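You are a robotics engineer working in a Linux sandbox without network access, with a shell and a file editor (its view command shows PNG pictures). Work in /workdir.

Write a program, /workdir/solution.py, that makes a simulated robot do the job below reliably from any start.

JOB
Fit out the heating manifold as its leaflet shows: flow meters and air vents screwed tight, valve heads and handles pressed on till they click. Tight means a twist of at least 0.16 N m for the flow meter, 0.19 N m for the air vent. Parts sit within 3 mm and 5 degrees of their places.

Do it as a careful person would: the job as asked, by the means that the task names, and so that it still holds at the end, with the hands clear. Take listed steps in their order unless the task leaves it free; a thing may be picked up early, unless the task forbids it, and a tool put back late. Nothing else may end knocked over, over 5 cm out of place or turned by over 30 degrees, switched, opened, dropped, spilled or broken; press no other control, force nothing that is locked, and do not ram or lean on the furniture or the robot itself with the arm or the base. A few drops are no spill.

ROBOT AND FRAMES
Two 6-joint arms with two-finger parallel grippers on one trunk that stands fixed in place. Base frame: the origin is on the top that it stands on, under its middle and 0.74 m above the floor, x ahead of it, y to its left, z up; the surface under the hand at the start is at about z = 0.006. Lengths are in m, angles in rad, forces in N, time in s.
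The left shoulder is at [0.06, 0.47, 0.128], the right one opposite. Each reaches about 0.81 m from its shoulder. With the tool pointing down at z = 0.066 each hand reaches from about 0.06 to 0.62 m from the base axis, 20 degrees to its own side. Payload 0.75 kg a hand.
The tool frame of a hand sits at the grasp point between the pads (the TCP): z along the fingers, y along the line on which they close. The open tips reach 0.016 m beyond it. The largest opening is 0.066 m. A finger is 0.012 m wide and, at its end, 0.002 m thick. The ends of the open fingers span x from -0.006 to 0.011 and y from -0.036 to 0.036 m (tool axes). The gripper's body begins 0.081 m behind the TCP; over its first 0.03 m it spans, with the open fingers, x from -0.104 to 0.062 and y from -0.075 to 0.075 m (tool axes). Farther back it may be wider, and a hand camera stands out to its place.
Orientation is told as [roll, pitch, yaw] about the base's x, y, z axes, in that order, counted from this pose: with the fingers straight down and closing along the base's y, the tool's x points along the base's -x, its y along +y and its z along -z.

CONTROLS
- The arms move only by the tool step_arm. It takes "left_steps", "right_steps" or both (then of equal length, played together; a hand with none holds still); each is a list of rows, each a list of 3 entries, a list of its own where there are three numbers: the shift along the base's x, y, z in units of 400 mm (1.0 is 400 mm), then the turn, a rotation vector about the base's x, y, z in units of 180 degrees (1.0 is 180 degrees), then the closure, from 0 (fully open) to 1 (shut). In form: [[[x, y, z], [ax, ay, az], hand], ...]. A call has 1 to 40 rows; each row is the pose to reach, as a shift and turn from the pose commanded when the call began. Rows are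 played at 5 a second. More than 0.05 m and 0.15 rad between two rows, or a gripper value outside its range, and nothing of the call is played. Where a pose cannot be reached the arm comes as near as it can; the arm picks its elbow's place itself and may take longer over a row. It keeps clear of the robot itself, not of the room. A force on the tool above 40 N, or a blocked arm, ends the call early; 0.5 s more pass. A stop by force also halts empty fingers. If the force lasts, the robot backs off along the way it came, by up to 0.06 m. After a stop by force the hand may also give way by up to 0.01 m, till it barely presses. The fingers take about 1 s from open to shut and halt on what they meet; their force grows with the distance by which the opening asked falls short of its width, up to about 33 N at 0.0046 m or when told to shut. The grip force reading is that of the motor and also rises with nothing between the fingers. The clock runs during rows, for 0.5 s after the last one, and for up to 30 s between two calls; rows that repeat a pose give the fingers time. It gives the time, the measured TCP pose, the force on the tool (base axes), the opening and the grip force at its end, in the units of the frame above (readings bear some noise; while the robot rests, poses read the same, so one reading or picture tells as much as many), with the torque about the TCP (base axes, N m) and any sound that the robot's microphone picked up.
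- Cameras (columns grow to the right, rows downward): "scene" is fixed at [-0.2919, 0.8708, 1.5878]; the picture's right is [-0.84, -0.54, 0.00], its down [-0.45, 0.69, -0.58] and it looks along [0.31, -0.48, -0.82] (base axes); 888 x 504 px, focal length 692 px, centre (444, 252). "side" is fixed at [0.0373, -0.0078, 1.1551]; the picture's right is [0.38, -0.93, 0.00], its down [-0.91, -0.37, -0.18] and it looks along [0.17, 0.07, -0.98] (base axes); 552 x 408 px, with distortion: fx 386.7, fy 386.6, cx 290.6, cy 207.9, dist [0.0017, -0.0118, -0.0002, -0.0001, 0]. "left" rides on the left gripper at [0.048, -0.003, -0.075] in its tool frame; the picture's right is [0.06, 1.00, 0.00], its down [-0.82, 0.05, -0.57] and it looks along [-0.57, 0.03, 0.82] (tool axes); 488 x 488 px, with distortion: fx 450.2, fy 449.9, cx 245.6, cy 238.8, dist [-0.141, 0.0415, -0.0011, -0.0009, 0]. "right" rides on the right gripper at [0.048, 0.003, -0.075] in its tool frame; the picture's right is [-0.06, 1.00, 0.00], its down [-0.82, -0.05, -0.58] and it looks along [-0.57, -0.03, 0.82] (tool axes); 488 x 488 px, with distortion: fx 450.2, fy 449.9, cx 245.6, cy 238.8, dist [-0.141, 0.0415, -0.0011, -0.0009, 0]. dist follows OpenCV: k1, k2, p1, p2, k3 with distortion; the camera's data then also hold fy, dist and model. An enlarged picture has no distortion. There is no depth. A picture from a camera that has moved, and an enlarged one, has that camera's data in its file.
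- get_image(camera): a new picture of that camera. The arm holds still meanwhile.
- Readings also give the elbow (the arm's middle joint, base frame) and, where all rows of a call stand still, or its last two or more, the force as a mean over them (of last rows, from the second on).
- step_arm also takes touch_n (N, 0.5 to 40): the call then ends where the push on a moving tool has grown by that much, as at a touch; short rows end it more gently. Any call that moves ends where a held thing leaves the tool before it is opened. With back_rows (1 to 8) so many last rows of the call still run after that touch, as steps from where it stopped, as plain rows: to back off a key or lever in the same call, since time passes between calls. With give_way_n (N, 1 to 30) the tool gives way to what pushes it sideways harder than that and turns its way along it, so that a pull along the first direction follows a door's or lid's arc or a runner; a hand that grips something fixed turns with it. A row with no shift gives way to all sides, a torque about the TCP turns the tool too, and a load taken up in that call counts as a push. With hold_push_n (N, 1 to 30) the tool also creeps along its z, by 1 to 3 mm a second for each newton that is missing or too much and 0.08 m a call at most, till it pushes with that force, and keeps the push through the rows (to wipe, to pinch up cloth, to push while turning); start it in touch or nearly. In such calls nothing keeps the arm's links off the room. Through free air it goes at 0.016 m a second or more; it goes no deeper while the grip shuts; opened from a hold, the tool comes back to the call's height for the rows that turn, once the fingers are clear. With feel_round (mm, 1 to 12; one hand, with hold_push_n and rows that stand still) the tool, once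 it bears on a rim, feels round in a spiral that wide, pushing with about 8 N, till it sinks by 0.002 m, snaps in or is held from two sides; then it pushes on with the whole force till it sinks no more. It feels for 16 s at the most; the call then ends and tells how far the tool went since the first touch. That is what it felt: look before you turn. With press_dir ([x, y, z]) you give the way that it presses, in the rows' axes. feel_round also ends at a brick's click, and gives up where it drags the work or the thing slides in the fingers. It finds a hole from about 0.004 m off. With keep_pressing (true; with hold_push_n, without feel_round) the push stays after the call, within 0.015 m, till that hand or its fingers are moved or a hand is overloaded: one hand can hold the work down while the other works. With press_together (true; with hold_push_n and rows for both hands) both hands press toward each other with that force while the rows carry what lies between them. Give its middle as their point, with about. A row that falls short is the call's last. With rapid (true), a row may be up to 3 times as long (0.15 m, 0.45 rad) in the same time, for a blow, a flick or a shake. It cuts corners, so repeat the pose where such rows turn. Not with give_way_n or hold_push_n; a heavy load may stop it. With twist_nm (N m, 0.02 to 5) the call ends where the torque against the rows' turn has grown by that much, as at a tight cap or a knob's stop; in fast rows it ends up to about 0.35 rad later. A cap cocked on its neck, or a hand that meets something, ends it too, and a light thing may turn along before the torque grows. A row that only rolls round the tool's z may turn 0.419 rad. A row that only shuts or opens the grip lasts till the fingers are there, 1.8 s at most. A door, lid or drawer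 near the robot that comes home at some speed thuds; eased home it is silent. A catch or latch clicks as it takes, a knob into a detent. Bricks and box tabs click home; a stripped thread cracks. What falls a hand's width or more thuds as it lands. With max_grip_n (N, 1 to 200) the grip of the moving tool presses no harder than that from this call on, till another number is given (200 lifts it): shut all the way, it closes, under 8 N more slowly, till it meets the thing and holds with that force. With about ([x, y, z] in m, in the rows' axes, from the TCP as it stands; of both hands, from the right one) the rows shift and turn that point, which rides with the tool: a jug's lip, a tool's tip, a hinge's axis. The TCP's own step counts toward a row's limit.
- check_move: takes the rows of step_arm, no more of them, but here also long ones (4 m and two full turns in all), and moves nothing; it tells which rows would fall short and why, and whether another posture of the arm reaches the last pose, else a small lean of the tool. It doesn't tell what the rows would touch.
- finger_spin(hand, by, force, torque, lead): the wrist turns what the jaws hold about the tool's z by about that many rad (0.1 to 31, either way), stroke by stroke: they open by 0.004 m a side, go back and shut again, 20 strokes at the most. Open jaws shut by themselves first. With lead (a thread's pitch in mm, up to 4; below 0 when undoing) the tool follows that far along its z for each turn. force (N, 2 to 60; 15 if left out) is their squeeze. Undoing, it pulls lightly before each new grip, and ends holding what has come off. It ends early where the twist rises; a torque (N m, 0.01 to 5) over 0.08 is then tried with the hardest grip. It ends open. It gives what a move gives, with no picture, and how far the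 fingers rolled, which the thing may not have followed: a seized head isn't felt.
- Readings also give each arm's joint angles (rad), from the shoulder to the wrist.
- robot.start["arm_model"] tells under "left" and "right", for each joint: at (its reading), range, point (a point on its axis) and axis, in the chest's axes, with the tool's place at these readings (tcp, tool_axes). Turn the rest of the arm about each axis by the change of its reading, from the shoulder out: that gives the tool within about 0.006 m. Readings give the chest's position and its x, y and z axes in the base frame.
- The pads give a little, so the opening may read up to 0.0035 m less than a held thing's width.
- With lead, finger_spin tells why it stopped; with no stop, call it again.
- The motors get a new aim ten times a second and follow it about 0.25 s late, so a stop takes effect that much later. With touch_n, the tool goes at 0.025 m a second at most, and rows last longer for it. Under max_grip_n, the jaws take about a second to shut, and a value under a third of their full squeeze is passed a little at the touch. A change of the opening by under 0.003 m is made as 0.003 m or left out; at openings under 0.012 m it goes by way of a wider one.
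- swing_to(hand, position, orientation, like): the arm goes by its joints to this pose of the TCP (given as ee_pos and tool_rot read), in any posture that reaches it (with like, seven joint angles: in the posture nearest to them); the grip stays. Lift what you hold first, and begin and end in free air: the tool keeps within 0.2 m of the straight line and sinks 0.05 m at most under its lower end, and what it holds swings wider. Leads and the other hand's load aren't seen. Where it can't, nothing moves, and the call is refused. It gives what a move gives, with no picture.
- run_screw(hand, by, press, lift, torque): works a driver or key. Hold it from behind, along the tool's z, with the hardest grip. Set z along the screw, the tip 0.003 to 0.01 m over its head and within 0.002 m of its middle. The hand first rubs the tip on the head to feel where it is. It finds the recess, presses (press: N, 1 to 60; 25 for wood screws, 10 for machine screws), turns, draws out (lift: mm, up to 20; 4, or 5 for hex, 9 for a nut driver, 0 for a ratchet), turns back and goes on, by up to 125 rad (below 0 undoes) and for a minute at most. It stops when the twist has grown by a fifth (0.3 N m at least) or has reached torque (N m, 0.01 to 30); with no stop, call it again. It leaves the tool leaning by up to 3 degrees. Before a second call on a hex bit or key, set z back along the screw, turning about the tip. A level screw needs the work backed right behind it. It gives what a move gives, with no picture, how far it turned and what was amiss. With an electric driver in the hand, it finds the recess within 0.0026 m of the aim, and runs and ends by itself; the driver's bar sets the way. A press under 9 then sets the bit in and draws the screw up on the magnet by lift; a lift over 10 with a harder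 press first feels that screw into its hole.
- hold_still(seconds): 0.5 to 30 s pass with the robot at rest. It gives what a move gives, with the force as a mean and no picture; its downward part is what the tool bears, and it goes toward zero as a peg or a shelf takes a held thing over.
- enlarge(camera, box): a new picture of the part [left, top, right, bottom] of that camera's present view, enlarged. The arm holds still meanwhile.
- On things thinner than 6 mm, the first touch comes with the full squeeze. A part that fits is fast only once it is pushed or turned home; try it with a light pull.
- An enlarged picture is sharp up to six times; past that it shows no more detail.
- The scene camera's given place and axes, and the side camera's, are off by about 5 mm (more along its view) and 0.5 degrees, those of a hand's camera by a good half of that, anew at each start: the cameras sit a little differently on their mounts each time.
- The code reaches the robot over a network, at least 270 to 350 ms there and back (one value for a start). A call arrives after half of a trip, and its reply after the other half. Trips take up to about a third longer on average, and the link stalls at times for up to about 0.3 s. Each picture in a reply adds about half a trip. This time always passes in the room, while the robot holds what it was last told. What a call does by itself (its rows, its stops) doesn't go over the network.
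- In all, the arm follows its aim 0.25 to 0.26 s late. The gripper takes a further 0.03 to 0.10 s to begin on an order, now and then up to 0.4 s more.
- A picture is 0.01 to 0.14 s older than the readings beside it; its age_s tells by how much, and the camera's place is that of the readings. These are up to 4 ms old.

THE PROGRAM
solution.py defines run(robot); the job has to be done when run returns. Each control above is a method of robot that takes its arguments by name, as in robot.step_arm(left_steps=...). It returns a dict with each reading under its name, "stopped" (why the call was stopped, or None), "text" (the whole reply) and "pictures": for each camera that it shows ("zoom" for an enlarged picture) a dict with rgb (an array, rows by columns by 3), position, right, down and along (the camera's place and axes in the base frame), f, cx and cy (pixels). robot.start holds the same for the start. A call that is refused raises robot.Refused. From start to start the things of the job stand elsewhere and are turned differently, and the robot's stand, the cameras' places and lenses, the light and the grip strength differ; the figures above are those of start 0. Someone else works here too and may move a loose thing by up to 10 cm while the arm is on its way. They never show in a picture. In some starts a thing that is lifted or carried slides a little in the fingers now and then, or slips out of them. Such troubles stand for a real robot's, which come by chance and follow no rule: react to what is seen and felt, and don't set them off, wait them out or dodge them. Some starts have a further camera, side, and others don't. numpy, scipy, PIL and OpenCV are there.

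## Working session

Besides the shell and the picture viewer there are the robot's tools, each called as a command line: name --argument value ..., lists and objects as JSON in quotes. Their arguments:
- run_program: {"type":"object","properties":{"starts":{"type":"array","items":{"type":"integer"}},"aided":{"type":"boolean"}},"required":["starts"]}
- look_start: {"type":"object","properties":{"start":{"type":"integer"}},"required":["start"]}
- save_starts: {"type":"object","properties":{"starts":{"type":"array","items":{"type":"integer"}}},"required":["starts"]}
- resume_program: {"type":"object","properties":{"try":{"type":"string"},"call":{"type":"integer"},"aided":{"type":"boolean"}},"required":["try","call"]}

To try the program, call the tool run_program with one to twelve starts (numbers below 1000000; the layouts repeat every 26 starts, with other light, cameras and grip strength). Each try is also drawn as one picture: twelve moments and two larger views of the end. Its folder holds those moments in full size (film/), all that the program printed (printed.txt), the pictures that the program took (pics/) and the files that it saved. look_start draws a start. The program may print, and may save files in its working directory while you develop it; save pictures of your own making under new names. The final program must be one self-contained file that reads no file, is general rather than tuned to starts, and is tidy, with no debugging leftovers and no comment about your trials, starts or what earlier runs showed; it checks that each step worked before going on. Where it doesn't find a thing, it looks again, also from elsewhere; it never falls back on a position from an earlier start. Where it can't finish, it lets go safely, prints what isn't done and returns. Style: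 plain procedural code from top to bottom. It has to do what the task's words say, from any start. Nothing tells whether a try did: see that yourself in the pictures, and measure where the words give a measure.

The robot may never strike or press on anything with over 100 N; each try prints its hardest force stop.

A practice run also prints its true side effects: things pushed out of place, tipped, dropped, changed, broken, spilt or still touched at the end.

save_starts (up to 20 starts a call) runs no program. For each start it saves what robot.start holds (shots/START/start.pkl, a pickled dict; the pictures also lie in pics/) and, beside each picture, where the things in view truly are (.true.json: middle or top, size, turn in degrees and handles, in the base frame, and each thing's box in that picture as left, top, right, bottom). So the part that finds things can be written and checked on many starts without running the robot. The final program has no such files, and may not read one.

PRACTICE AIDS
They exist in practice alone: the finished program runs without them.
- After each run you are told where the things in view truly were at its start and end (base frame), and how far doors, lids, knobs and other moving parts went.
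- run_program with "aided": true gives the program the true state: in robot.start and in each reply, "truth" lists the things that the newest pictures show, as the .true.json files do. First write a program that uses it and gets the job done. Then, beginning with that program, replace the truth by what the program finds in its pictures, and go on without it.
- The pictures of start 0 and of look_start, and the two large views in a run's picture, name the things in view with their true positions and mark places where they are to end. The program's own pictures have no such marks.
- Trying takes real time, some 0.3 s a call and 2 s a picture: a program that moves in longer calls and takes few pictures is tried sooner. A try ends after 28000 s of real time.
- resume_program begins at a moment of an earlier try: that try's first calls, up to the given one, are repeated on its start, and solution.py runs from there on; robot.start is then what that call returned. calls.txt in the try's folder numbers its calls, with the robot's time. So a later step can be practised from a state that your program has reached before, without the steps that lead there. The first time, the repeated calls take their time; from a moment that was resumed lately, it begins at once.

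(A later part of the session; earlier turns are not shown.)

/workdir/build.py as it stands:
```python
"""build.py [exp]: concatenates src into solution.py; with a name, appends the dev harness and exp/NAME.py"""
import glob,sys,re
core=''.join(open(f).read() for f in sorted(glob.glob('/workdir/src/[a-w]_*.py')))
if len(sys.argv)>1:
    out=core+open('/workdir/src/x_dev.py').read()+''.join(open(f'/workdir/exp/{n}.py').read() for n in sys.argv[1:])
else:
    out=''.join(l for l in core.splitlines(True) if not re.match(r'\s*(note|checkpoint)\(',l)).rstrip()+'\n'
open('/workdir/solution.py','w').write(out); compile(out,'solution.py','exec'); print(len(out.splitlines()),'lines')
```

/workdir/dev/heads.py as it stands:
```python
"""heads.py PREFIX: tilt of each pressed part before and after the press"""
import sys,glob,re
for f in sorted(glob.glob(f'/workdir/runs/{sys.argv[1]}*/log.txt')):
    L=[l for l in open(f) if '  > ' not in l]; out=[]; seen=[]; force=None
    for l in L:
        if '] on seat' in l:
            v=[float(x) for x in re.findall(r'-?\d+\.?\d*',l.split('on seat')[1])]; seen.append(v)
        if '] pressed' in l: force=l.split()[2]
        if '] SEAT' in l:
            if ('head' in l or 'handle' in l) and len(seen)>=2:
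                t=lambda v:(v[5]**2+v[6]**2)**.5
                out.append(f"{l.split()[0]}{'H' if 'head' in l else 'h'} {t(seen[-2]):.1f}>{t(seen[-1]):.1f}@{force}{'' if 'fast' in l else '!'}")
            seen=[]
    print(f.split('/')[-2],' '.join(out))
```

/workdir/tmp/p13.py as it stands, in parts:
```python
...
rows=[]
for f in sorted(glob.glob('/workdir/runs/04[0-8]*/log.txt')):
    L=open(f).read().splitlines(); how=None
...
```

run_program --starts '[5010,3004,3006,5007,5009,5002]'

```text
start 5010: the program ran to its end; ended at 2814 s after 1414 calls; force stops 0; side effects: none; picture: runs/058_start5010/film.png
truly, at the start (base frame, m): flow meter middle [0.114, -0.329, 0.013], turned 152.0 degrees; flow meter middle [0.104, -0.201, 0.013], turned 38.0 degrees; flow meter middle [0.189, -0.101, 0.013], turned 66.0 degrees; flow meter middle [0.25, -0.067, 0.013], turned -163.0 degrees; air vent middle [0.128, -0.076, 0.016], turned 92.0 degrees; air vent middle [0.555, -0.228, 0.017], turned -2.0 degrees; valve head middle [0.246, 0.077, 0.02], turned 82.0 degrees; valve head middle [0.216, 0.426, 0.02], turned 94.0 degrees; valve head middle [0.306, 0.387, 0.02], turned -13.0 degrees; valve head middle [0.195, 0.214, 0.02], turned 130.0 degrees; valve handle middle [0.287, 0.3, 0.008], turned 48.0 degrees; valve handle middle [0.193, 0.282, 0.008], turned -11.0 degrees; manifold leaflet middle [0.551, 0.087, 0.133], turned -87.0 degrees; consumer unit cover middle [0.355, -0.48, 0.013], turned -90.0 degrees; cable grommet middle [0.21, -0.53, 0.023], turned -90.0 degrees
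truly, at the end (base frame, m): flow meter middle [0.39, 0.12, 0.123], turned 155.0 degrees; flow meter middle [0.39, 0.02, 0.123], turned 132.0 degrees; flow meter middle [0.39, -0.03, 0.123], turned 170.0 degrees; flow meter middle [0.39, 0.07, 0.123], turned -125.0 degrees; air vent middle [0.3, -0.09, 0.098], turned -66.0 degrees; air vent middle [0.39, -0.09, 0.132], turned 4.0 degrees; valve head middle [0.3, 0.07, 0.107], turned 81.0 degrees; valve head middle [0.299, 0.121, 0.107], turned 70.0 degrees; valve head middle [0.3, -0.03, 0.107], turned -110.0 degrees; valve head middle [0.3, 0.02, 0.107], turned 32.0 degrees; valve handle middle [0.39, 0.18, 0.126], turned -90.0 degrees; valve handle middle [0.3, 0.18, 0.092], turned -90.0 degrees; cable grommet middle [0.21, -0.53, 0.023], turned -90.0 degrees; cable grommet middle [0.21, -0.59, 0.023], turned -90.0 degrees; consumer unit cover middle [0.355, -0.48, 0.013], turned -90.0 degrees; cable grommet middle [0.21, -0.65, 0.023], turned -90.0 degrees
One flow meter is tight at 0.32 N m.
One flow meter is tight at 0.26 N m.
One flow meter is tight at 0.28 N m.
One flow meter is tight at 0.28 N m.
The air vent slipped out of the fingers; looking for it.
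One air vent is tight at 0.32 N m.
The air vent slipped out of the fingers; looking for it.
One air vent is tight at 0.35 N m.
One valve head clicked home.
One valve head clicked home.
The valve head slipped out of the fingers; looking for it.
One valve head clicked home.
One valve head clicked home.
One red handle clicked home.
One blue handle clicked home.

start 3004: the program ran to its end; ended at 2728 s after 1425 calls; force stops 0; side effects: none; picture: runs/058_start3004/film.png
truly, at the start (base frame, m): flow meter middle [0.218, -0.233, 0.013], turned 68.0 degrees; flow meter middle [0.246, -0.129, 0.013], turned -117.0 degrees; flow meter middle [0.462, -0.144, 0.013], turned -166.0 degrees; flow meter middle [0.088, -0.211, 0.013], turned -123.0 degrees; air vent middle [0.343, -0.188, 0.016], turned -83.0 degrees; air vent middle [0.434, -0.219, 0.017], turned 92.0 degrees; valve head middle [0.235, 0.158, 0.02], turned 171.0 degrees; valve head middle [0.161, 0.294, 0.02], turned -39.0 degrees; valve head middle [0.233, 0.415, 0.02], turned 9.0 degrees; valve head middle [0.247, 0.043, 0.02], turned 98.0 degrees; valve handle middle [0.159, 0.15, 0.008], turned 127.0 degrees; valve handle middle [0.332, 0.366, 0.008], turned 71.0 degrees; manifold leaflet middle [0.621, -0.008, 0.133], turned -90.0 degrees; consumer unit cover middle [0.355, -0.53, 0.013], turned -90.0 degrees
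truly, at the end (base frame, m): flow meter middle [0.39, 0.07, 0.123], turned 117.0 degrees; flow meter middle [0.39, -0.08, 0.123], turned -51.0 degrees; flow meter middle [0.39, -0.03, 0.123], turned -64.0 degrees; flow meter middle [0.39, 0.02, 0.123], turned -83.0 degrees; air vent middle [0.39, -0.14, 0.132], turned -56.0 degrees; air vent middle [0.3, -0.14, 0.098], turned 138.0 degrees; valve head middle [0.3, -0.03, 0.107], turned 153.0 degrees; valve head middle [0.3, 0.07, 0.107], turned 88.0 degrees; valve head middle [0.3, 0.02, 0.107], turned 148.0 degrees; valve head middle [0.3, -0.08, 0.107], turned 101.0 degrees; valve handle middle [0.39, 0.13, 0.126], turned 90.0 degrees; valve handle middle [0.3, 0.13, 0.092], turned -91.0 degrees; cable grommet middle [0.21, -0.58, 0.023], turned -90.0 degrees; consumer unit cover middle [0.355, -0.53, 0.013], turned -90.0 degrees; cable grommet middle [0.21, -0.64, 0.023], turned -90.0 degrees
One flow meter is tight at 0.30 N m.
One flow meter is tight at 0.31 N m.
One flow meter is tight at 0.31 N m.
One flow meter is tight at 0.27 N m.
One air vent is tight at 0.32 N m.
One air vent is tight at 0.32 N m.
The valve head slipped out of the fingers; looking for it.
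One valve head clicked home.
One valve head clicked home.
One valve head clicked home.
One valve head clicked home.
One red handle clicked home.
One blue handle clicked home.

start 3006: the program ran to its end; ended at 3287 s after 1584 calls; force stops 0; side effects: none; picture: runs/058_start3006/film.png
truly, at the start (base frame, m): flow meter middle [0.193, -0.136, 0.013], turned 168.0 degrees; flow meter middle [0.435, -0.043, 0.016], turned 31.0 degrees; flow meter middle [0.476, 0.03, 0.013], turned 25.0 degrees; flow meter middle [0.31, -0.36, 0.013], turned 141.0 degrees; air vent middle [0.352, 0.027, 0.029], turned -42.0 degrees; air vent middle [0.346, -0.129, 0.029], turned 59.0 degrees; valve head middle [0.393, 0.243, 0.02], turned -42.0 degrees; valve head middle [0.25, 0.402, 0.02], turned -157.0 degrees; valve head middle [0.086, 0.206, 0.02], turned 20.0 degrees; valve head middle [0.539, 0.294, 0.02], turned 169.0 degrees; valve handle middle [0.164, 0.05, 0.008], turned -65.0 degrees; valve handle middle [0.192, 0.173, 0.008], turned -121.0 degrees; manifold leaflet middle [0.614, 0.005, 0.133], turned -90.0 degrees
truly, at the end (base frame, m): flow meter middle [0.39, -0.03, 0.123], turned 70.0 degrees; flow meter middle [0.39, -0.08, 0.123], turned 55.0 degrees; flow meter middle [0.39, 0.07, 0.123], turned 134.0 degrees; flow meter middle [0.39, 0.02, 0.123], turned 35.0 degrees; air vent middle [0.39, -0.14, 0.132], turned 1.0 degrees; air vent middle [0.3, -0.14, 0.098], turned -58.0 degrees; valve head middle [0.3, 0.02, 0.107], turned 97.0 degrees; valve head middle [0.3, 0.07, 0.107], turned 72.0 degrees; valve head middle [0.3, -0.08, 0.107], turned -72.0 degrees; valve head middle [0.3, -0.029, 0.107], turned 91.0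 degrees; valve handle middle [0.39, 0.13, 0.126], turned 90.0 degrees; valve handle middle [0.3, 0.13, 0.092], turned 90.0 degrees; cable grommet middle [0.21, -0.58, 0.023], turned -90.0 degrees; consumer unit cover middle [0.355, -0.53, 0.013], turned -90.0 degrees; cover screw middle [0.215, -0.495, 0.016], turned -90.0 degrees; cable grommet middle [0.21, -0.64, 0.023], turned -90.0 degrees
The air vent slipped out of the fingers; looking for it.
One flow meter is tight at 0.28 N m.
One flow meter is tight at 0.27 N m.
One flow meter is tight at 0.29 N m.
The flow meter slipped out of the fingers; looking for it.
One flow meter is tight at 0.29 N m.
One air vent is tight at 0.34 N m.
One air vent is tight at 0.36 N m.
One valve head clicked home.
One valve head clicked home.
One valve head clicked home.
One valve head clicked home.
One red handle clicked home.
One blue handle clicked home.

start 5007: the program ran to its end; ended at 2503 s after 1322 calls; force stops 0; side effects: none; picture: runs/058_start5007/film.png
truly, at the start (base frame, m): flow meter middle [0.437, -0.112, 0.013], turned 112.0 degrees; flow meter middle [0.337, -0.26, 0.013], turned -28.0 degrees; flow meter middle [0.169, -0.288, 0.013], turned -179.0 degrees; flow meter middle [0.16, -0.109, 0.013], turned -172.0 degrees; air vent middle [0.219, 0.1, 0.017], turned -107.0 degrees; air vent middle [0.497, -0.163, 0.017], turned -87.0 degrees; valve head middle [0.275, 0.344, 0.02], turned 103.0 degrees; valve head middle [0.157, 0.331, 0.02], turned -138.0 degrees; valve head middle [0.576, 0.435, 0.02], turned 47.0 degrees; valve head middle [0.094, 0.157, 0.02], turned -76.0 degrees; valve handle middle [0.399, 0.335, 0.008], turned 135.0 degrees; valve handle middle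 [0.161, 0.21, 0.008], turned 94.0 degrees; manifold leaflet middle [0.617, 0.131, 0.133], turned -90.0 degrees
truly, at the end (base frame, m): flow meter middle [0.39, 0.07, 0.123], turned -45.0 degrees; flow meter middle [0.39, 0.02, 0.123], turned -85.0 degrees; flow meter middle [0.39, 0.17, 0.123], turned 11.0 degrees; flow meter middle [0.39, 0.12, 0.123], turned 67.0 degrees; air vent middle [0.39, -0.04, 0.132], turned -136.0 degrees; air vent middle [0.3, -0.04, 0.098], turned -54.0 degrees; valve head middle [0.3, 0.12, 0.107], turned -111.0 degrees; valve head middle [0.3, 0.07, 0.107], turned 77.0 degrees; valve head middle [0.3, 0.17, 0.107], turned -129.0 degrees; valve head middle [0.3, 0.02, 0.107], turned -132.0 degrees; valve handle middle [0.39, 0.23, 0.126], turned -90.0 degrees; valve handle middle [0.3, 0.23, 0.092], turned -90.0 degrees; cable grommet middle [0.21, -0.54, 0.023], turned -90.0 degrees; cable grommet middle [0.21, -0.6, 0.023], turned -90.0 degrees; cable grommet middle [0.21, -0.48, 0.023], turned -90.0 degrees; consumer unit cover middle [0.355, -0.43, 0.013], turned -90.0 degrees
One flow meter is tight at 0.28 N m.
One flow meter is tight at 0.28 N m.
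One flow meter is tight at 0.28 N m.
One flow meter is tight at 0.27 N m.
One air vent is tight at 0.32 N m.
The air vent slipped out of the fingers; looking for it.
One air vent is tight at 0.34 N m.
One valve head clicked home.
One valve head clicked home.
One valve head clicked home.
One valve head clicked home.
One red handle clicked home.
One blue handle clicked home.

start 5009: the program ran to its end; ended at 2635 s after 1329 calls; force stops 0; side effects: none; picture: runs/058_start5009/film.png
truly, at the start (base frame, m): flow meter middle [0.251, -0.067, 0.013], turned -72.0 degrees; flow meter middle [0.378, -0.354, 0.013], turned -10.0 degrees; flow meter middle [0.557, -0.26, 0.013], turned -77.0 degrees; flow meter middle [0.206, 0.051, 0.013], turned -63.0 degrees; air vent middle [0.284, -0.367, 0.017], turned -150.0 degrees; air vent middle [0.202, -0.214, 0.017], turned 140.0 degrees; valve head middle [0.129, 0.059, 0.02], turned -55.0 degrees; valve head middle [0.462, -0.003, 0.02], turned -152.0 degrees; valve head middle [0.378, 0.223, 0.02], turned 144.0 degrees; valve head middle [0.386, 0.314, 0.02], turned 165.0 degrees; valve handle middle [0.458, 0.14, 0.008], turned 130.0 degrees; valve handle middle [0.308, 0.301, 0.008], turned 50.0 degrees; manifold leaflet middle [0.617, 0.039, 0.133], turned -89.0 degrees
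truly, at the end (base frame, m): flow meter middle [0.39, -0.03, 0.123], turned -141.0 degrees; flow meter middle [0.39, 0.07, 0.123], turned 59.0 degrees; flow meter middle [0.39, -0.08, 0.123], turned -33.0 degrees; flow meter middle [0.39, 0.02, 0.123], turned 46.0 degrees; air vent middle [0.39, -0.14, 0.132], turned -58.0 degrees; air vent middle [0.3, -0.14, 0.098], turned -84.0 degrees; valve head middle [0.3, 0.02, 0.107], turned 109.0 degrees; valve head middle [0.3, -0.08, 0.107], turned 165.0 degrees; valve head middle [0.3, 0.07, 0.107], turned 88.0 degrees; valve head middle [0.3, -0.03, 0.107], turned 112.0 degrees; valve handle middle [0.39, 0.13, 0.126], turned 90.0 degrees; valve handle middle [0.3, 0.13, 0.092], turned 90.0 degrees; cable grommet middle [0.21, -0.58, 0.023], turned -90.0 degrees; consumer unit cover middle [0.355, -0.53, 0.013], turned -90.0 degrees; cable grommet middle [0.21, -0.64, 0.023], turned -90.0 degrees; cable grommet middle [0.21, -0.7, 0.023], turned -90.0 degrees
The valve head slipped out of the fingers; looking for it.
One flow meter is tight at 0.26 N m.
One flow meter is tight at 0.27 N m.
One flow meter is tight at 0.28 N m.
One flow meter is tight at 0.28 N m.
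One air vent is tight at 0.32 N m.
One air vent is tight at 0.31 N m.
One valve head clicked home.
One valve head clicked home.
One valve head clicked home.
One valve head clicked home.
One red handle clicked home.
One blue handle clicked home.

start 5002: the program ran to its end; ended at 2578 s after 1381 calls; force stops 0; side effects: none; picture: runs/058_start5002/film.png
truly, at the start (base frame, m): flow meter middle [0.134, -0.083, 0.013], turned -102.0 degrees; flow meter middle [0.256, 0.079, 0.016], turned -148.0 degrees; flow meter middle [0.513, -0.174, 0.013], turned 171.0 degrees; flow meter middle [0.216, -0.073, 0.013], turned 68.0 degrees; air vent middle [0.47, 0.115, 0.016], turned 18.0 degrees; air vent middle [0.338, 0.078, 0.028], turned 165.0 degrees; valve head middle [0.255, 0.411, 0.02], turned 42.0 degrees; valve head middle [0.181, 0.212, 0.02], turned -7.0 degrees; valve head middle [0.155, 0.332, 0.02], turned -62.0 degrees; valve head middle [0.454, 0.248, 0.02], turned 136.0 degrees; valve handle middle [0.531, 0.608, 0.008], turned 64.0 degrees; valve handle middle [0.395, 0.433, 0.008], turned -79.0 degrees; cable grommet middle [0.21, -0.44, 0.023], turned -90.0 degrees; cable grommet middle [0.21, -0.5, 0.023], turned -90.0 degrees; cable grommet middle [0.21, -0.38, 0.023], turned -90.0 degrees; consumer unit cover middle [0.355, -0.33, 0.013], turned -90.0 degrees
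truly, at the end (base frame, m): flow meter middle [0.39, 0.22, 0.123], turned 67.0 degrees; flow meter middle [0.39, 0.17, 0.123], turned 49.0 degrees; flow meter middle [0.39, 0.12, 0.123], turned -86.0 degrees; flow meter middle [0.39, 0.27, 0.123], turned 65.0 degrees; air vent middle [0.3, 0.06, 0.098], turned -80.0 degrees; air vent middle [0.39, 0.06, 0.132], turned 161.0 degrees; valve head middle [0.3, 0.12, 0.107], turned -95.0 degrees; valve head middle [0.3, 0.22, 0.107], turned -1.0 degrees; valve head middle [0.3, 0.17, 0.107], turned -101.0 degrees; valve head middle [0.299, 0.27, 0.107], turned -123.0 degrees; valve handle middle [0.39, 0.33, 0.126], turned 90.0 degrees; valve handle middle [0.3, 0.33, 0.092], turned 90.0 degrees; cable grommet middle [0.21, -0.5, 0.023], turned -90.0 degrees; comb busbar middle [0.21, -0.621, 0.021], turned -90.0 degrees; cable grommet middle [0.21, -0.44, 0.023], turned -90.0 degrees; cable grommet middle [0.21, -0.38, 0.023], turned -90.0 degrees
One flow meter is tight at 0.29 N m.
One flow meter is tight at 0.26 N m.
One flow meter is tight at 0.30 N m.
One flow meter is tight at 0.26 N m.
One air vent is tight at 0.31 N m.
One air vent is tight at 0.43 N m.
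One valve head clicked home.
One valve head clicked home.
One valve head clicked home.
One valve head clicked home.
One red handle clicked home.
One blue handle clicked home.
```

```bash
cd /workdir && sed -i 's/04\[0-8\]\*/058*/' tmp/p13.py && python3 tmp/p13.py | sed "s/  */ /g; s/'//g"; python3 dev/heads.py 058; for r in runs/058*; do echo $r $(grep -cE "not there" $r/log.txt) $(grep -cE "amiss|jammed|no route|look afresh|relax refused|spot is blocked" $r/log.txt); done
```

```text
058/3004 909 choos head looks 2 row 20 / 25 at [-237 17 119] moved 340 went [-23 -67] w [0.0387] [0.0378, 0.0]
058/3006 88 pinch vent looks 1 row 26 / 31 at [-196 -235 108] moved 226 went [ 2 -3] w [0.0512] [0.0512, 0.0512]
058/3006 645 pinch meter looks 1 row 3 / 3 at [-58 276 74] moved 9 went [0 1] w [0.0244] [0.0244, 0.0]
058/5007 675 choos vent looks 1 row 9 / 40 at [-162 -97 104] moved 108 went [11 26] w [0.0304] [0.0304, 0.0]
058/5009 92 choos head looks 0 row 6 / 11 at [117 9 57] moved 7 went [ 6 -22] w [0.0389] [0.0, 0.0]
058/5010 600 choos vent looks 1 row 15 / 38 at [ 56 -267 120] moved 153 went [ 92 -131] w [0.0307] [0.0307, 0.0]
058/5010 738 choos vent looks 1 row 7 / 36 at [-167 -234 83] moved 79 went [8 2] w [0.0304] [0.0304, 0.0]
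058/5010 972 choos head looks 0 row 8 / 11 at [-149 160 65] moved 10 went [7 6] w [0.0389] [0.0, 0.0]
058_start3004 [1005]H 1.7>0.8@26 [1064]H 0.9>0.8@23 [1136]H 1.1>0.9@26 [1227]H 1.3>1.1@23 [1318]h 0.9>1.3@23 [1412]h 0.7>1.5@23
058_start3006 [1085]H 0.9>0.8@20 [1148]H 0.4>1.0@23 [1238]H 1.2>1.0@20 [1334]H 3.1>0.4@23 [1458]h 2.1>1.3@26 [1574]h 2.1>0.9@26
058_start5002 [860]H 4.5>1.3@26 [951]H 3.3>0.6@26 [1040]H 2.1>0.8@23 [1139]H 2.4>1.3@26 [1260]h 2.4>4.5@29 [1373]h 1.7>2.2@26
058_start5007 [854]H 3.1>0.4@23 [949]H 3.9>0.8@26 [1024]H 0.9>0.8@23 [1114]H 1.7>0.4@23 [1202]h 0.7>2.2@23 [1314]h 1.2>1.3@26
058_start5009 [880]H 2.9>1.6@23 [955]H 2.8>0.8@23 [1018]H 2.1>0.4@23 [1133]H 2.0>1.5@17 [1231]h 1.5>2.4@26 [1316]h 2.5>4.1@23
058_start5010 [894]H 1.1>0.5@23 [956]H 4.3>3.2@23 [1072]H 2.1>1.1@23 [1167]H 3.3>1.0@23 [1287]h 1.9>3.5@23 [1406]h 1.2>1.2@23
runs/058_start3004 0 1
runs/058_start3006 0 3
runs/058_start5002 0 0
runs/058_start5007 0 1
runs/058_start5009 0 0
runs/058_start5010 0 0
```

```bash
cd /workdir && python3 build.py && python3 dev/lint.py; awk 'length>120' solution.py; sed -n '/^# -* gauging\|^# -* finding\|^# -* .*gaug/,/^# -* making out the parts/p' solution.py | head -330; grep -n "^# ---" solution.py
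```

```text
2084 lines
unused top ['run'] twice []
default surface_of step never given
default finger_points count never given
unused in relax {None}
default between step never given
default route margin never given
default slide_tints span never given
default views_of most never given
attrs never read []
result never used gauge
result never used look_near
result never used look_over_seats
# ---------------------------------------------------------------- finding the manifold, gauging the arms

PARK = np.array([-0.3, -0.45, 1.6, 0, 1.7, -0.3])


def wake(robot):
    """Set out what is known at the start."""
    S.robot, S.last, S.arms, S.views, S.manifold = robot, robot.start, {}, [], None
    S.parts, S.heard, S.known_merits = [], [], {}  # the loose parts; the sounds since a part last went to its seat
    S.last_seen, S.blocked = None, []  # where a missing part was last seen; where something unseen was felt
    S.seats = [Record(kind=kind, pose=pose, state="empty", turned=0.0) for kind in HOMES for pose in HOMES[kind]]
    for hand in HANDS:
        mount = invert(read_pose(hand, robot.start)) @ camera_pose(robot.start["pictures"][hand])
        S.arms[hand] = Record(
            base=np.eye(4), offsets=np.zeros(6), mount=mount, told_mount=mount,  # where the arm and its camera are
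            sightings=[], errors=np.zeros(18), doubt=0.005,  # what it has been gauged from, and how well
            way=np.zeros(6), trim=np.zeros(6),  # how each joint last moved; the correction to its aim
            barred=[],  # tool poses beyond which the robot would not go
            closure=0.0, held=None, bench_tints=[])


def manifold_fits(picture):
    """Fits of the manifold, in the robot's frame, to the picture of a fixed camera."""
    view, fits = make_view(picture, camera_pose(picture)), []
    guesses = [frame(turn(yaw * Z), (x, y, 0))
               for x, y, yaw in product((0.28, 0.38), np.arange(-0.2, 0.31, 0.1), np.arange(-0.15, 0.16, 0.05))]
    for _, pose in slide_outline(view, MANIFOLD, guesses, 0.07 / view.pose[2, 3], 0.01, shrink=1)[:4]:
        start = frame(turn(turn_of(pose)[2] * Z), drop_onto(view, project(view, pose[:3, 3]), 0))
        fits.append(fit_outline([view], MANIFOLD, start, [0.02, 0.02, 1e-4, 0.01, 0.01, 0.05], (3, 2, 2), 0.006))
    return fits


def spot_manifold():
    """The manifold's rough pose in the robot's frame, from the fixed camera that shows it best, or None."""
    best, first = Record(pose=None, share=0.35), S.robot.start["pictures"]
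    for fresh, camera in product((True, False), ("scene", "side")):
        if camera in first and best.share < 0.6:
            picture = (call("get_image", camera=camera)["pictures"] if fresh else first)[camera]
            best = max([best] + manifold_fits(picture), key=lambda fit: fit.share)
    return best.pose


def arm_with(hand, errors):
    """Base, joint offsets and camera mount that go with a set of errors."""
    arm = S.arms[hand]
    return (invert(S.manifold) @ shift(errors[:3]) @ spin(errors[3:6], shoulder(hand)), errors[6:12],
            nudged(arm.told_mount, errors[12:], np.eye(3)))


def gauge(hand):
    """Fit the arm's errors to all of its sightings of the manifold."""
    arm = S.arms[hand]
    joints, seen, weights = map(np.array, zip(*arm.sightings))
    doubt = np.array([0.02, 0.02, 0.004, 0.004, 0.004, 0.02,  # base
                      0.002, 0.015, 0.015, 0.05, 0.05, 0.06,  # joints
                      0.003, 0.003, 0.003, 0.005, 0.005, 0.005])  # camera

    def misfit(scaled):
        base, offsets, mount = arm_with(hand, scaled * doubt)
        poses = base @ linkage(hand, joints + offsets)[0] @ mount @ seen
        return np.append(weights @ np.hstack([poses[:, :3, 3], turn_of(poses)])[..., None], scaled)

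    arm.errors = least_squares(misfit, arm.errors / doubt, loss="soft_l1", f_scale=2).x * doubt
    arm.base, arm.offsets, arm.mount = arm_with(hand, arm.errors)


def sight_manifold(view):
    """Find where the manifold truly lies in this view and gauge the arm anew; gives whether it was made out."""
    arm, blockers = S.arms[view.hand], part_solids()
    view.pose = tool_at(view.hand, view.joints) @ arm.mount
    span = 0.06 if len(arm.sightings) > 2 else 0.18
    asides = [0] if arm.sightings else np.linspace(-0.05, 0.05, 5)
    angles = np.linspace(-0.6 * span, 0.6 * span, 1 + round(span / 0.018))
    guesses = [spin(angle * view.pose[:3, 2], view.pose[:3, 3]) @ shift((x, y, 0))
               for angle, x, y in product(angles, asides, asides)]
    starts = [pose for _, pose in slide_outline(view, MANIFOLD, guesses, span, 0.005, blockers)] or [np.eye(4)]
    fit = max((fit_outline([view], MANIFOLD, start, [0.015] * 3 + [0.04] * 3, (10, 7, 5, 3, 2, 2), 0.004, blockers)
               for start in starts[:len(asides)]), key=lambda fit: fit.share)
    if fit.share < (0.6 if arm.sightings else 0.66) or fit.count < 250:
        return False
    spread = invert(fit.sureness) * 4 + np.diag([0.0003] * 3 + [0.002] * 3) ** 2
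    arm.sightings.append((view.joints, invert(view.pose) @ fit.pose, np.linalg.cholesky(invert(spread)).T))
    gauge(view.hand)
    return True


def viewpoint(hand, target, distance, heading, tilt):
    """The tool pose from which the hand's camera sees target in the free part of its picture."""
    pose = pointing(np.zeros(3), heading, tilt)
    camera = pose @ S.arms[hand].mount
    return shift(target - carry(camera, distance * unit(np.array([0, -0.1, 1])))) @ pose


def calibrate(hand):
    """Look at the manifold from many sides and fit the arm's errors; gives whether that worked."""
    arm = S.arms[hand]
    foot = carry(arm.base, shoulder(hand))
    stations = product((-0.19, -0.1, 0, 0.09), (0.22, 0.3, 0.36), np.linspace(-1.8, 1.8, 9), (-0.45, -0.1, 0.25))
    poses = [viewpoint(hand, np.array([0, y, 0.06]), distance, np.arctan2(y - foot[1], -foot[0]) + heading, tilt)
             for y, distance, heading, tilt in stations]
    joints = joints_for(hand, np.array(poses))
    joints = joints[reachable(joints) & (joints[:, 4] > 0.6) & (joints[:, 2] > 0.65)]
    joints = joints[clearance(hand, joints, OPEN, obstacles(), far=0.06) > 0.055]
    chosen = [joints[length((joints - np.median(joints, 0))).argmin()]]
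    while len(chosen) < 16:
        chosen.append(joints[length((joints[:, None] - chosen) * [2, 1.5, 1.5, 1.5, 1.5, 0.7]).min(1).argmax()])
    missed = []
    for batch in (chosen[:9], chosen[9:]):
        while batch and len(arm.sightings) < 9:
            nearest = int(np.argmin(np.abs(np.array(batch) - joints_now(hand)).max(1))) if arm.sightings else 0
            if arrive(hand, batch.pop(nearest), OPEN):
                S.views.append(look(hand))
                if sight_manifold(S.views[-1]):
                    missed = [view for view in missed if not sight_manifold(view)]
                else:
                    missed.append(S.views[-1])
    arm.doubt = 0.0015
    for view in S.views:
        view.pose = tool_at(view.hand, view.joints) @ S.arms[view.hand].mount
    return len(arm.sightings) >= 6


# ---------------------------------------------------------------- making out the parts
22:# ---------------------------------------------------------------- frames
73:# ---------------------------------------------------------------- solids
189:# ---------------------------------------------------------------- the manifold and its parts
259:# ---------------------------------------------------------------- the arms
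370:# ---------------------------------------------------------------- pictures
557:# ---------------------------------------------------------------- moving
675:# ---------------------------------------------------------------- keeping clear
864:# ---------------------------------------------------------------- finding the manifold, gauging the arms
986:# ---------------------------------------------------------------- making out the parts
1173:# ---------------------------------------------------------------- looking over the bench
1317:# ---------------------------------------------------------------- choosing grips
1576:# ---------------------------------------------------------------- taking and carrying parts
1719:# ---------------------------------------------------------------- fitting parts
1974:# ---------------------------------------------------------------- the job
```

```bash
cd /workdir && grep -n "#" solution.py | grep -v "# ------" | cut -c1-170; grep -n "print(" solution.py | cut -c1-150; grep -nE "truth|\.pkl|open\(|import " solution.py; python3 -m pyflakes solution.py 2>&1 | head; cat -s solution.py | awk 'NF==0{c++; if(c>2) print NR": blank run"} NF{c=0}' | head -3; tail -22 solution.py
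```

```text
19:S = Record()  # what is known of the robot and the bench; filled in by run()
191:FLOW, RETURN = np.array([0.045, 0, 0.108]), np.array([-0.045, 0, 0.074])  # middle of each bar's top
245:# Where the middle of each part sits when it is home, in the leaflet's order.
265:JOINT_ROOM = np.array([0.06, 0.08, 0.36, 0.25, 0.12, 0.25])  # how far from these it is best to keep
266:FRICTION = np.array([4.7, 11.7, 7.5, 1.5, 1.5, 6.0]) * 1e-3  # by how much each joint trails its aim
267:STIFFNESS = np.array([230, 230, 230, 60, 60, 6])  # N m / rad
270:PAD_X = 0.002  # the pads' middle in the tool frame
271:# A finger's cross-sections in the tool frame: z, x from, x to, inner face, outer face (from its pad).
275:# Balls (x, y, z, radius) that cover the gripper's body, cameras and wrist.
372:CLOSE_REACHES = (7, 5, 3, 2, 2)  # pixels, from round to round of a fit
677:# The neighbouring job's things and the next bench, which are not to be touched.
872:    S.parts, S.heard, S.known_merits = [], [], {}  # the loose parts; the sounds since a part last went to its seat
873:    S.last_seen, S.blocked = None, []  # where a missing part was last seen; where something unseen was felt
878:            base=np.eye(4), offsets=np.zeros(6), mount=mount, told_mount=mount,  # where the arm and its camera are
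879:            sightings=[], errors=np.zeros(18), doubt=0.005,  # what it has been gauged from, and how well
880:            way=np.zeros(6), trim=np.zeros(6),  # how each joint last moved; the correction to its aim
881:            barred=[],  # tool poses beyond which the robot would not go
917:    doubt = np.array([0.02, 0.02, 0.004, 0.004, 0.004, 0.02,  # base
918:                      0.002, 0.015, 0.015, 0.05, 0.05, 0.06,  # joints
919:                      0.003, 0.003, 0.003, 0.005, 0.005, 0.005])  # camera
988:# Mean and spread of log(red / green), log(blue / green) and log(green), each against the bench's.
995:SURE = 0.55  # the share of a part's outline that has to lie on edges for its pose to be trusted
1302:    S.leaflet = shift((0.09, 0.03, 0))  # as near as it can stand, till it has been seen
1319:# The places where a part is gripped: its width there, how far above its middle that is, and the turn about its z
1320:# from its x to the line on which the fingers close. The first is the one by which it is set on its seat.
1324:# By how much a part stands above its home before it is screwed or pressed.
1516:    # A handle can be had by its flat sides only once it stands, and stood up only from a steep grip on its wing tips.
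1721:# How far above its perch a part is clear of its seat, and how far above it when it stands on the seat's rim.
1724:# For screwed parts: the twist to reach (N m), the height of the fingertips above the part's middle, the width there.
1726:THREAD_RUN = 6 * np.pi  # about how far they turn till they are down
1727:# For pressed parts: the height of the top above the part's middle.
1888:        # The open fingers go back higher up, where they pass over the neighbours.
1915:                else:  # it binds before it is down
1602:        print(f"The {S.arms[hand].held.kind} slipped out of the fingers; looking for it.")
1733:    print(f"One {seat.kind} {how}.")
2030:            print("The robot refused a move:", refusal)
2055:        print("The manifold could not be made out.")
2081:            print("The robot refused a move:", refusal)
2084:            print(f"Not done: one {seat.kind} is {'not fitted' if seat.state == 'empty' else 'still loose'}.")
9:from itertools import product
10:from types import SimpleNamespace as Record
12:import cv2
13:import numpy as np
14:from scipy.optimize import least_squares
15:from scipy.spatial.transform import Rotation
python3.13: No module named pyflakes
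            return
        look_over_seats()


def withdraw():
    """Leave both hands empty and clear of the work."""
    for hand in HANDS:
        if S.manifold is not None:
            rid_hand(hand)
            park(hand)


def run(robot):
    wake(robot)
    for stage in (fit_out, withdraw):
        try:
            stage()
        except robot.Refused as refusal:
            print("The robot refused a move:", refusal)
    for seat in S.seats:
        if seat.state != "fast":
            print(f"Not done: one {seat.kind} is {'not fitted' if seat.state == 'empty' else 'still loose'}.")
```

```bash
cd /workdir && cp solution.py tmp/final_b.py && md5sum solution.py
```

```text
d1c57d0fa014557dc6f68b46c822ef19  solution.py
```

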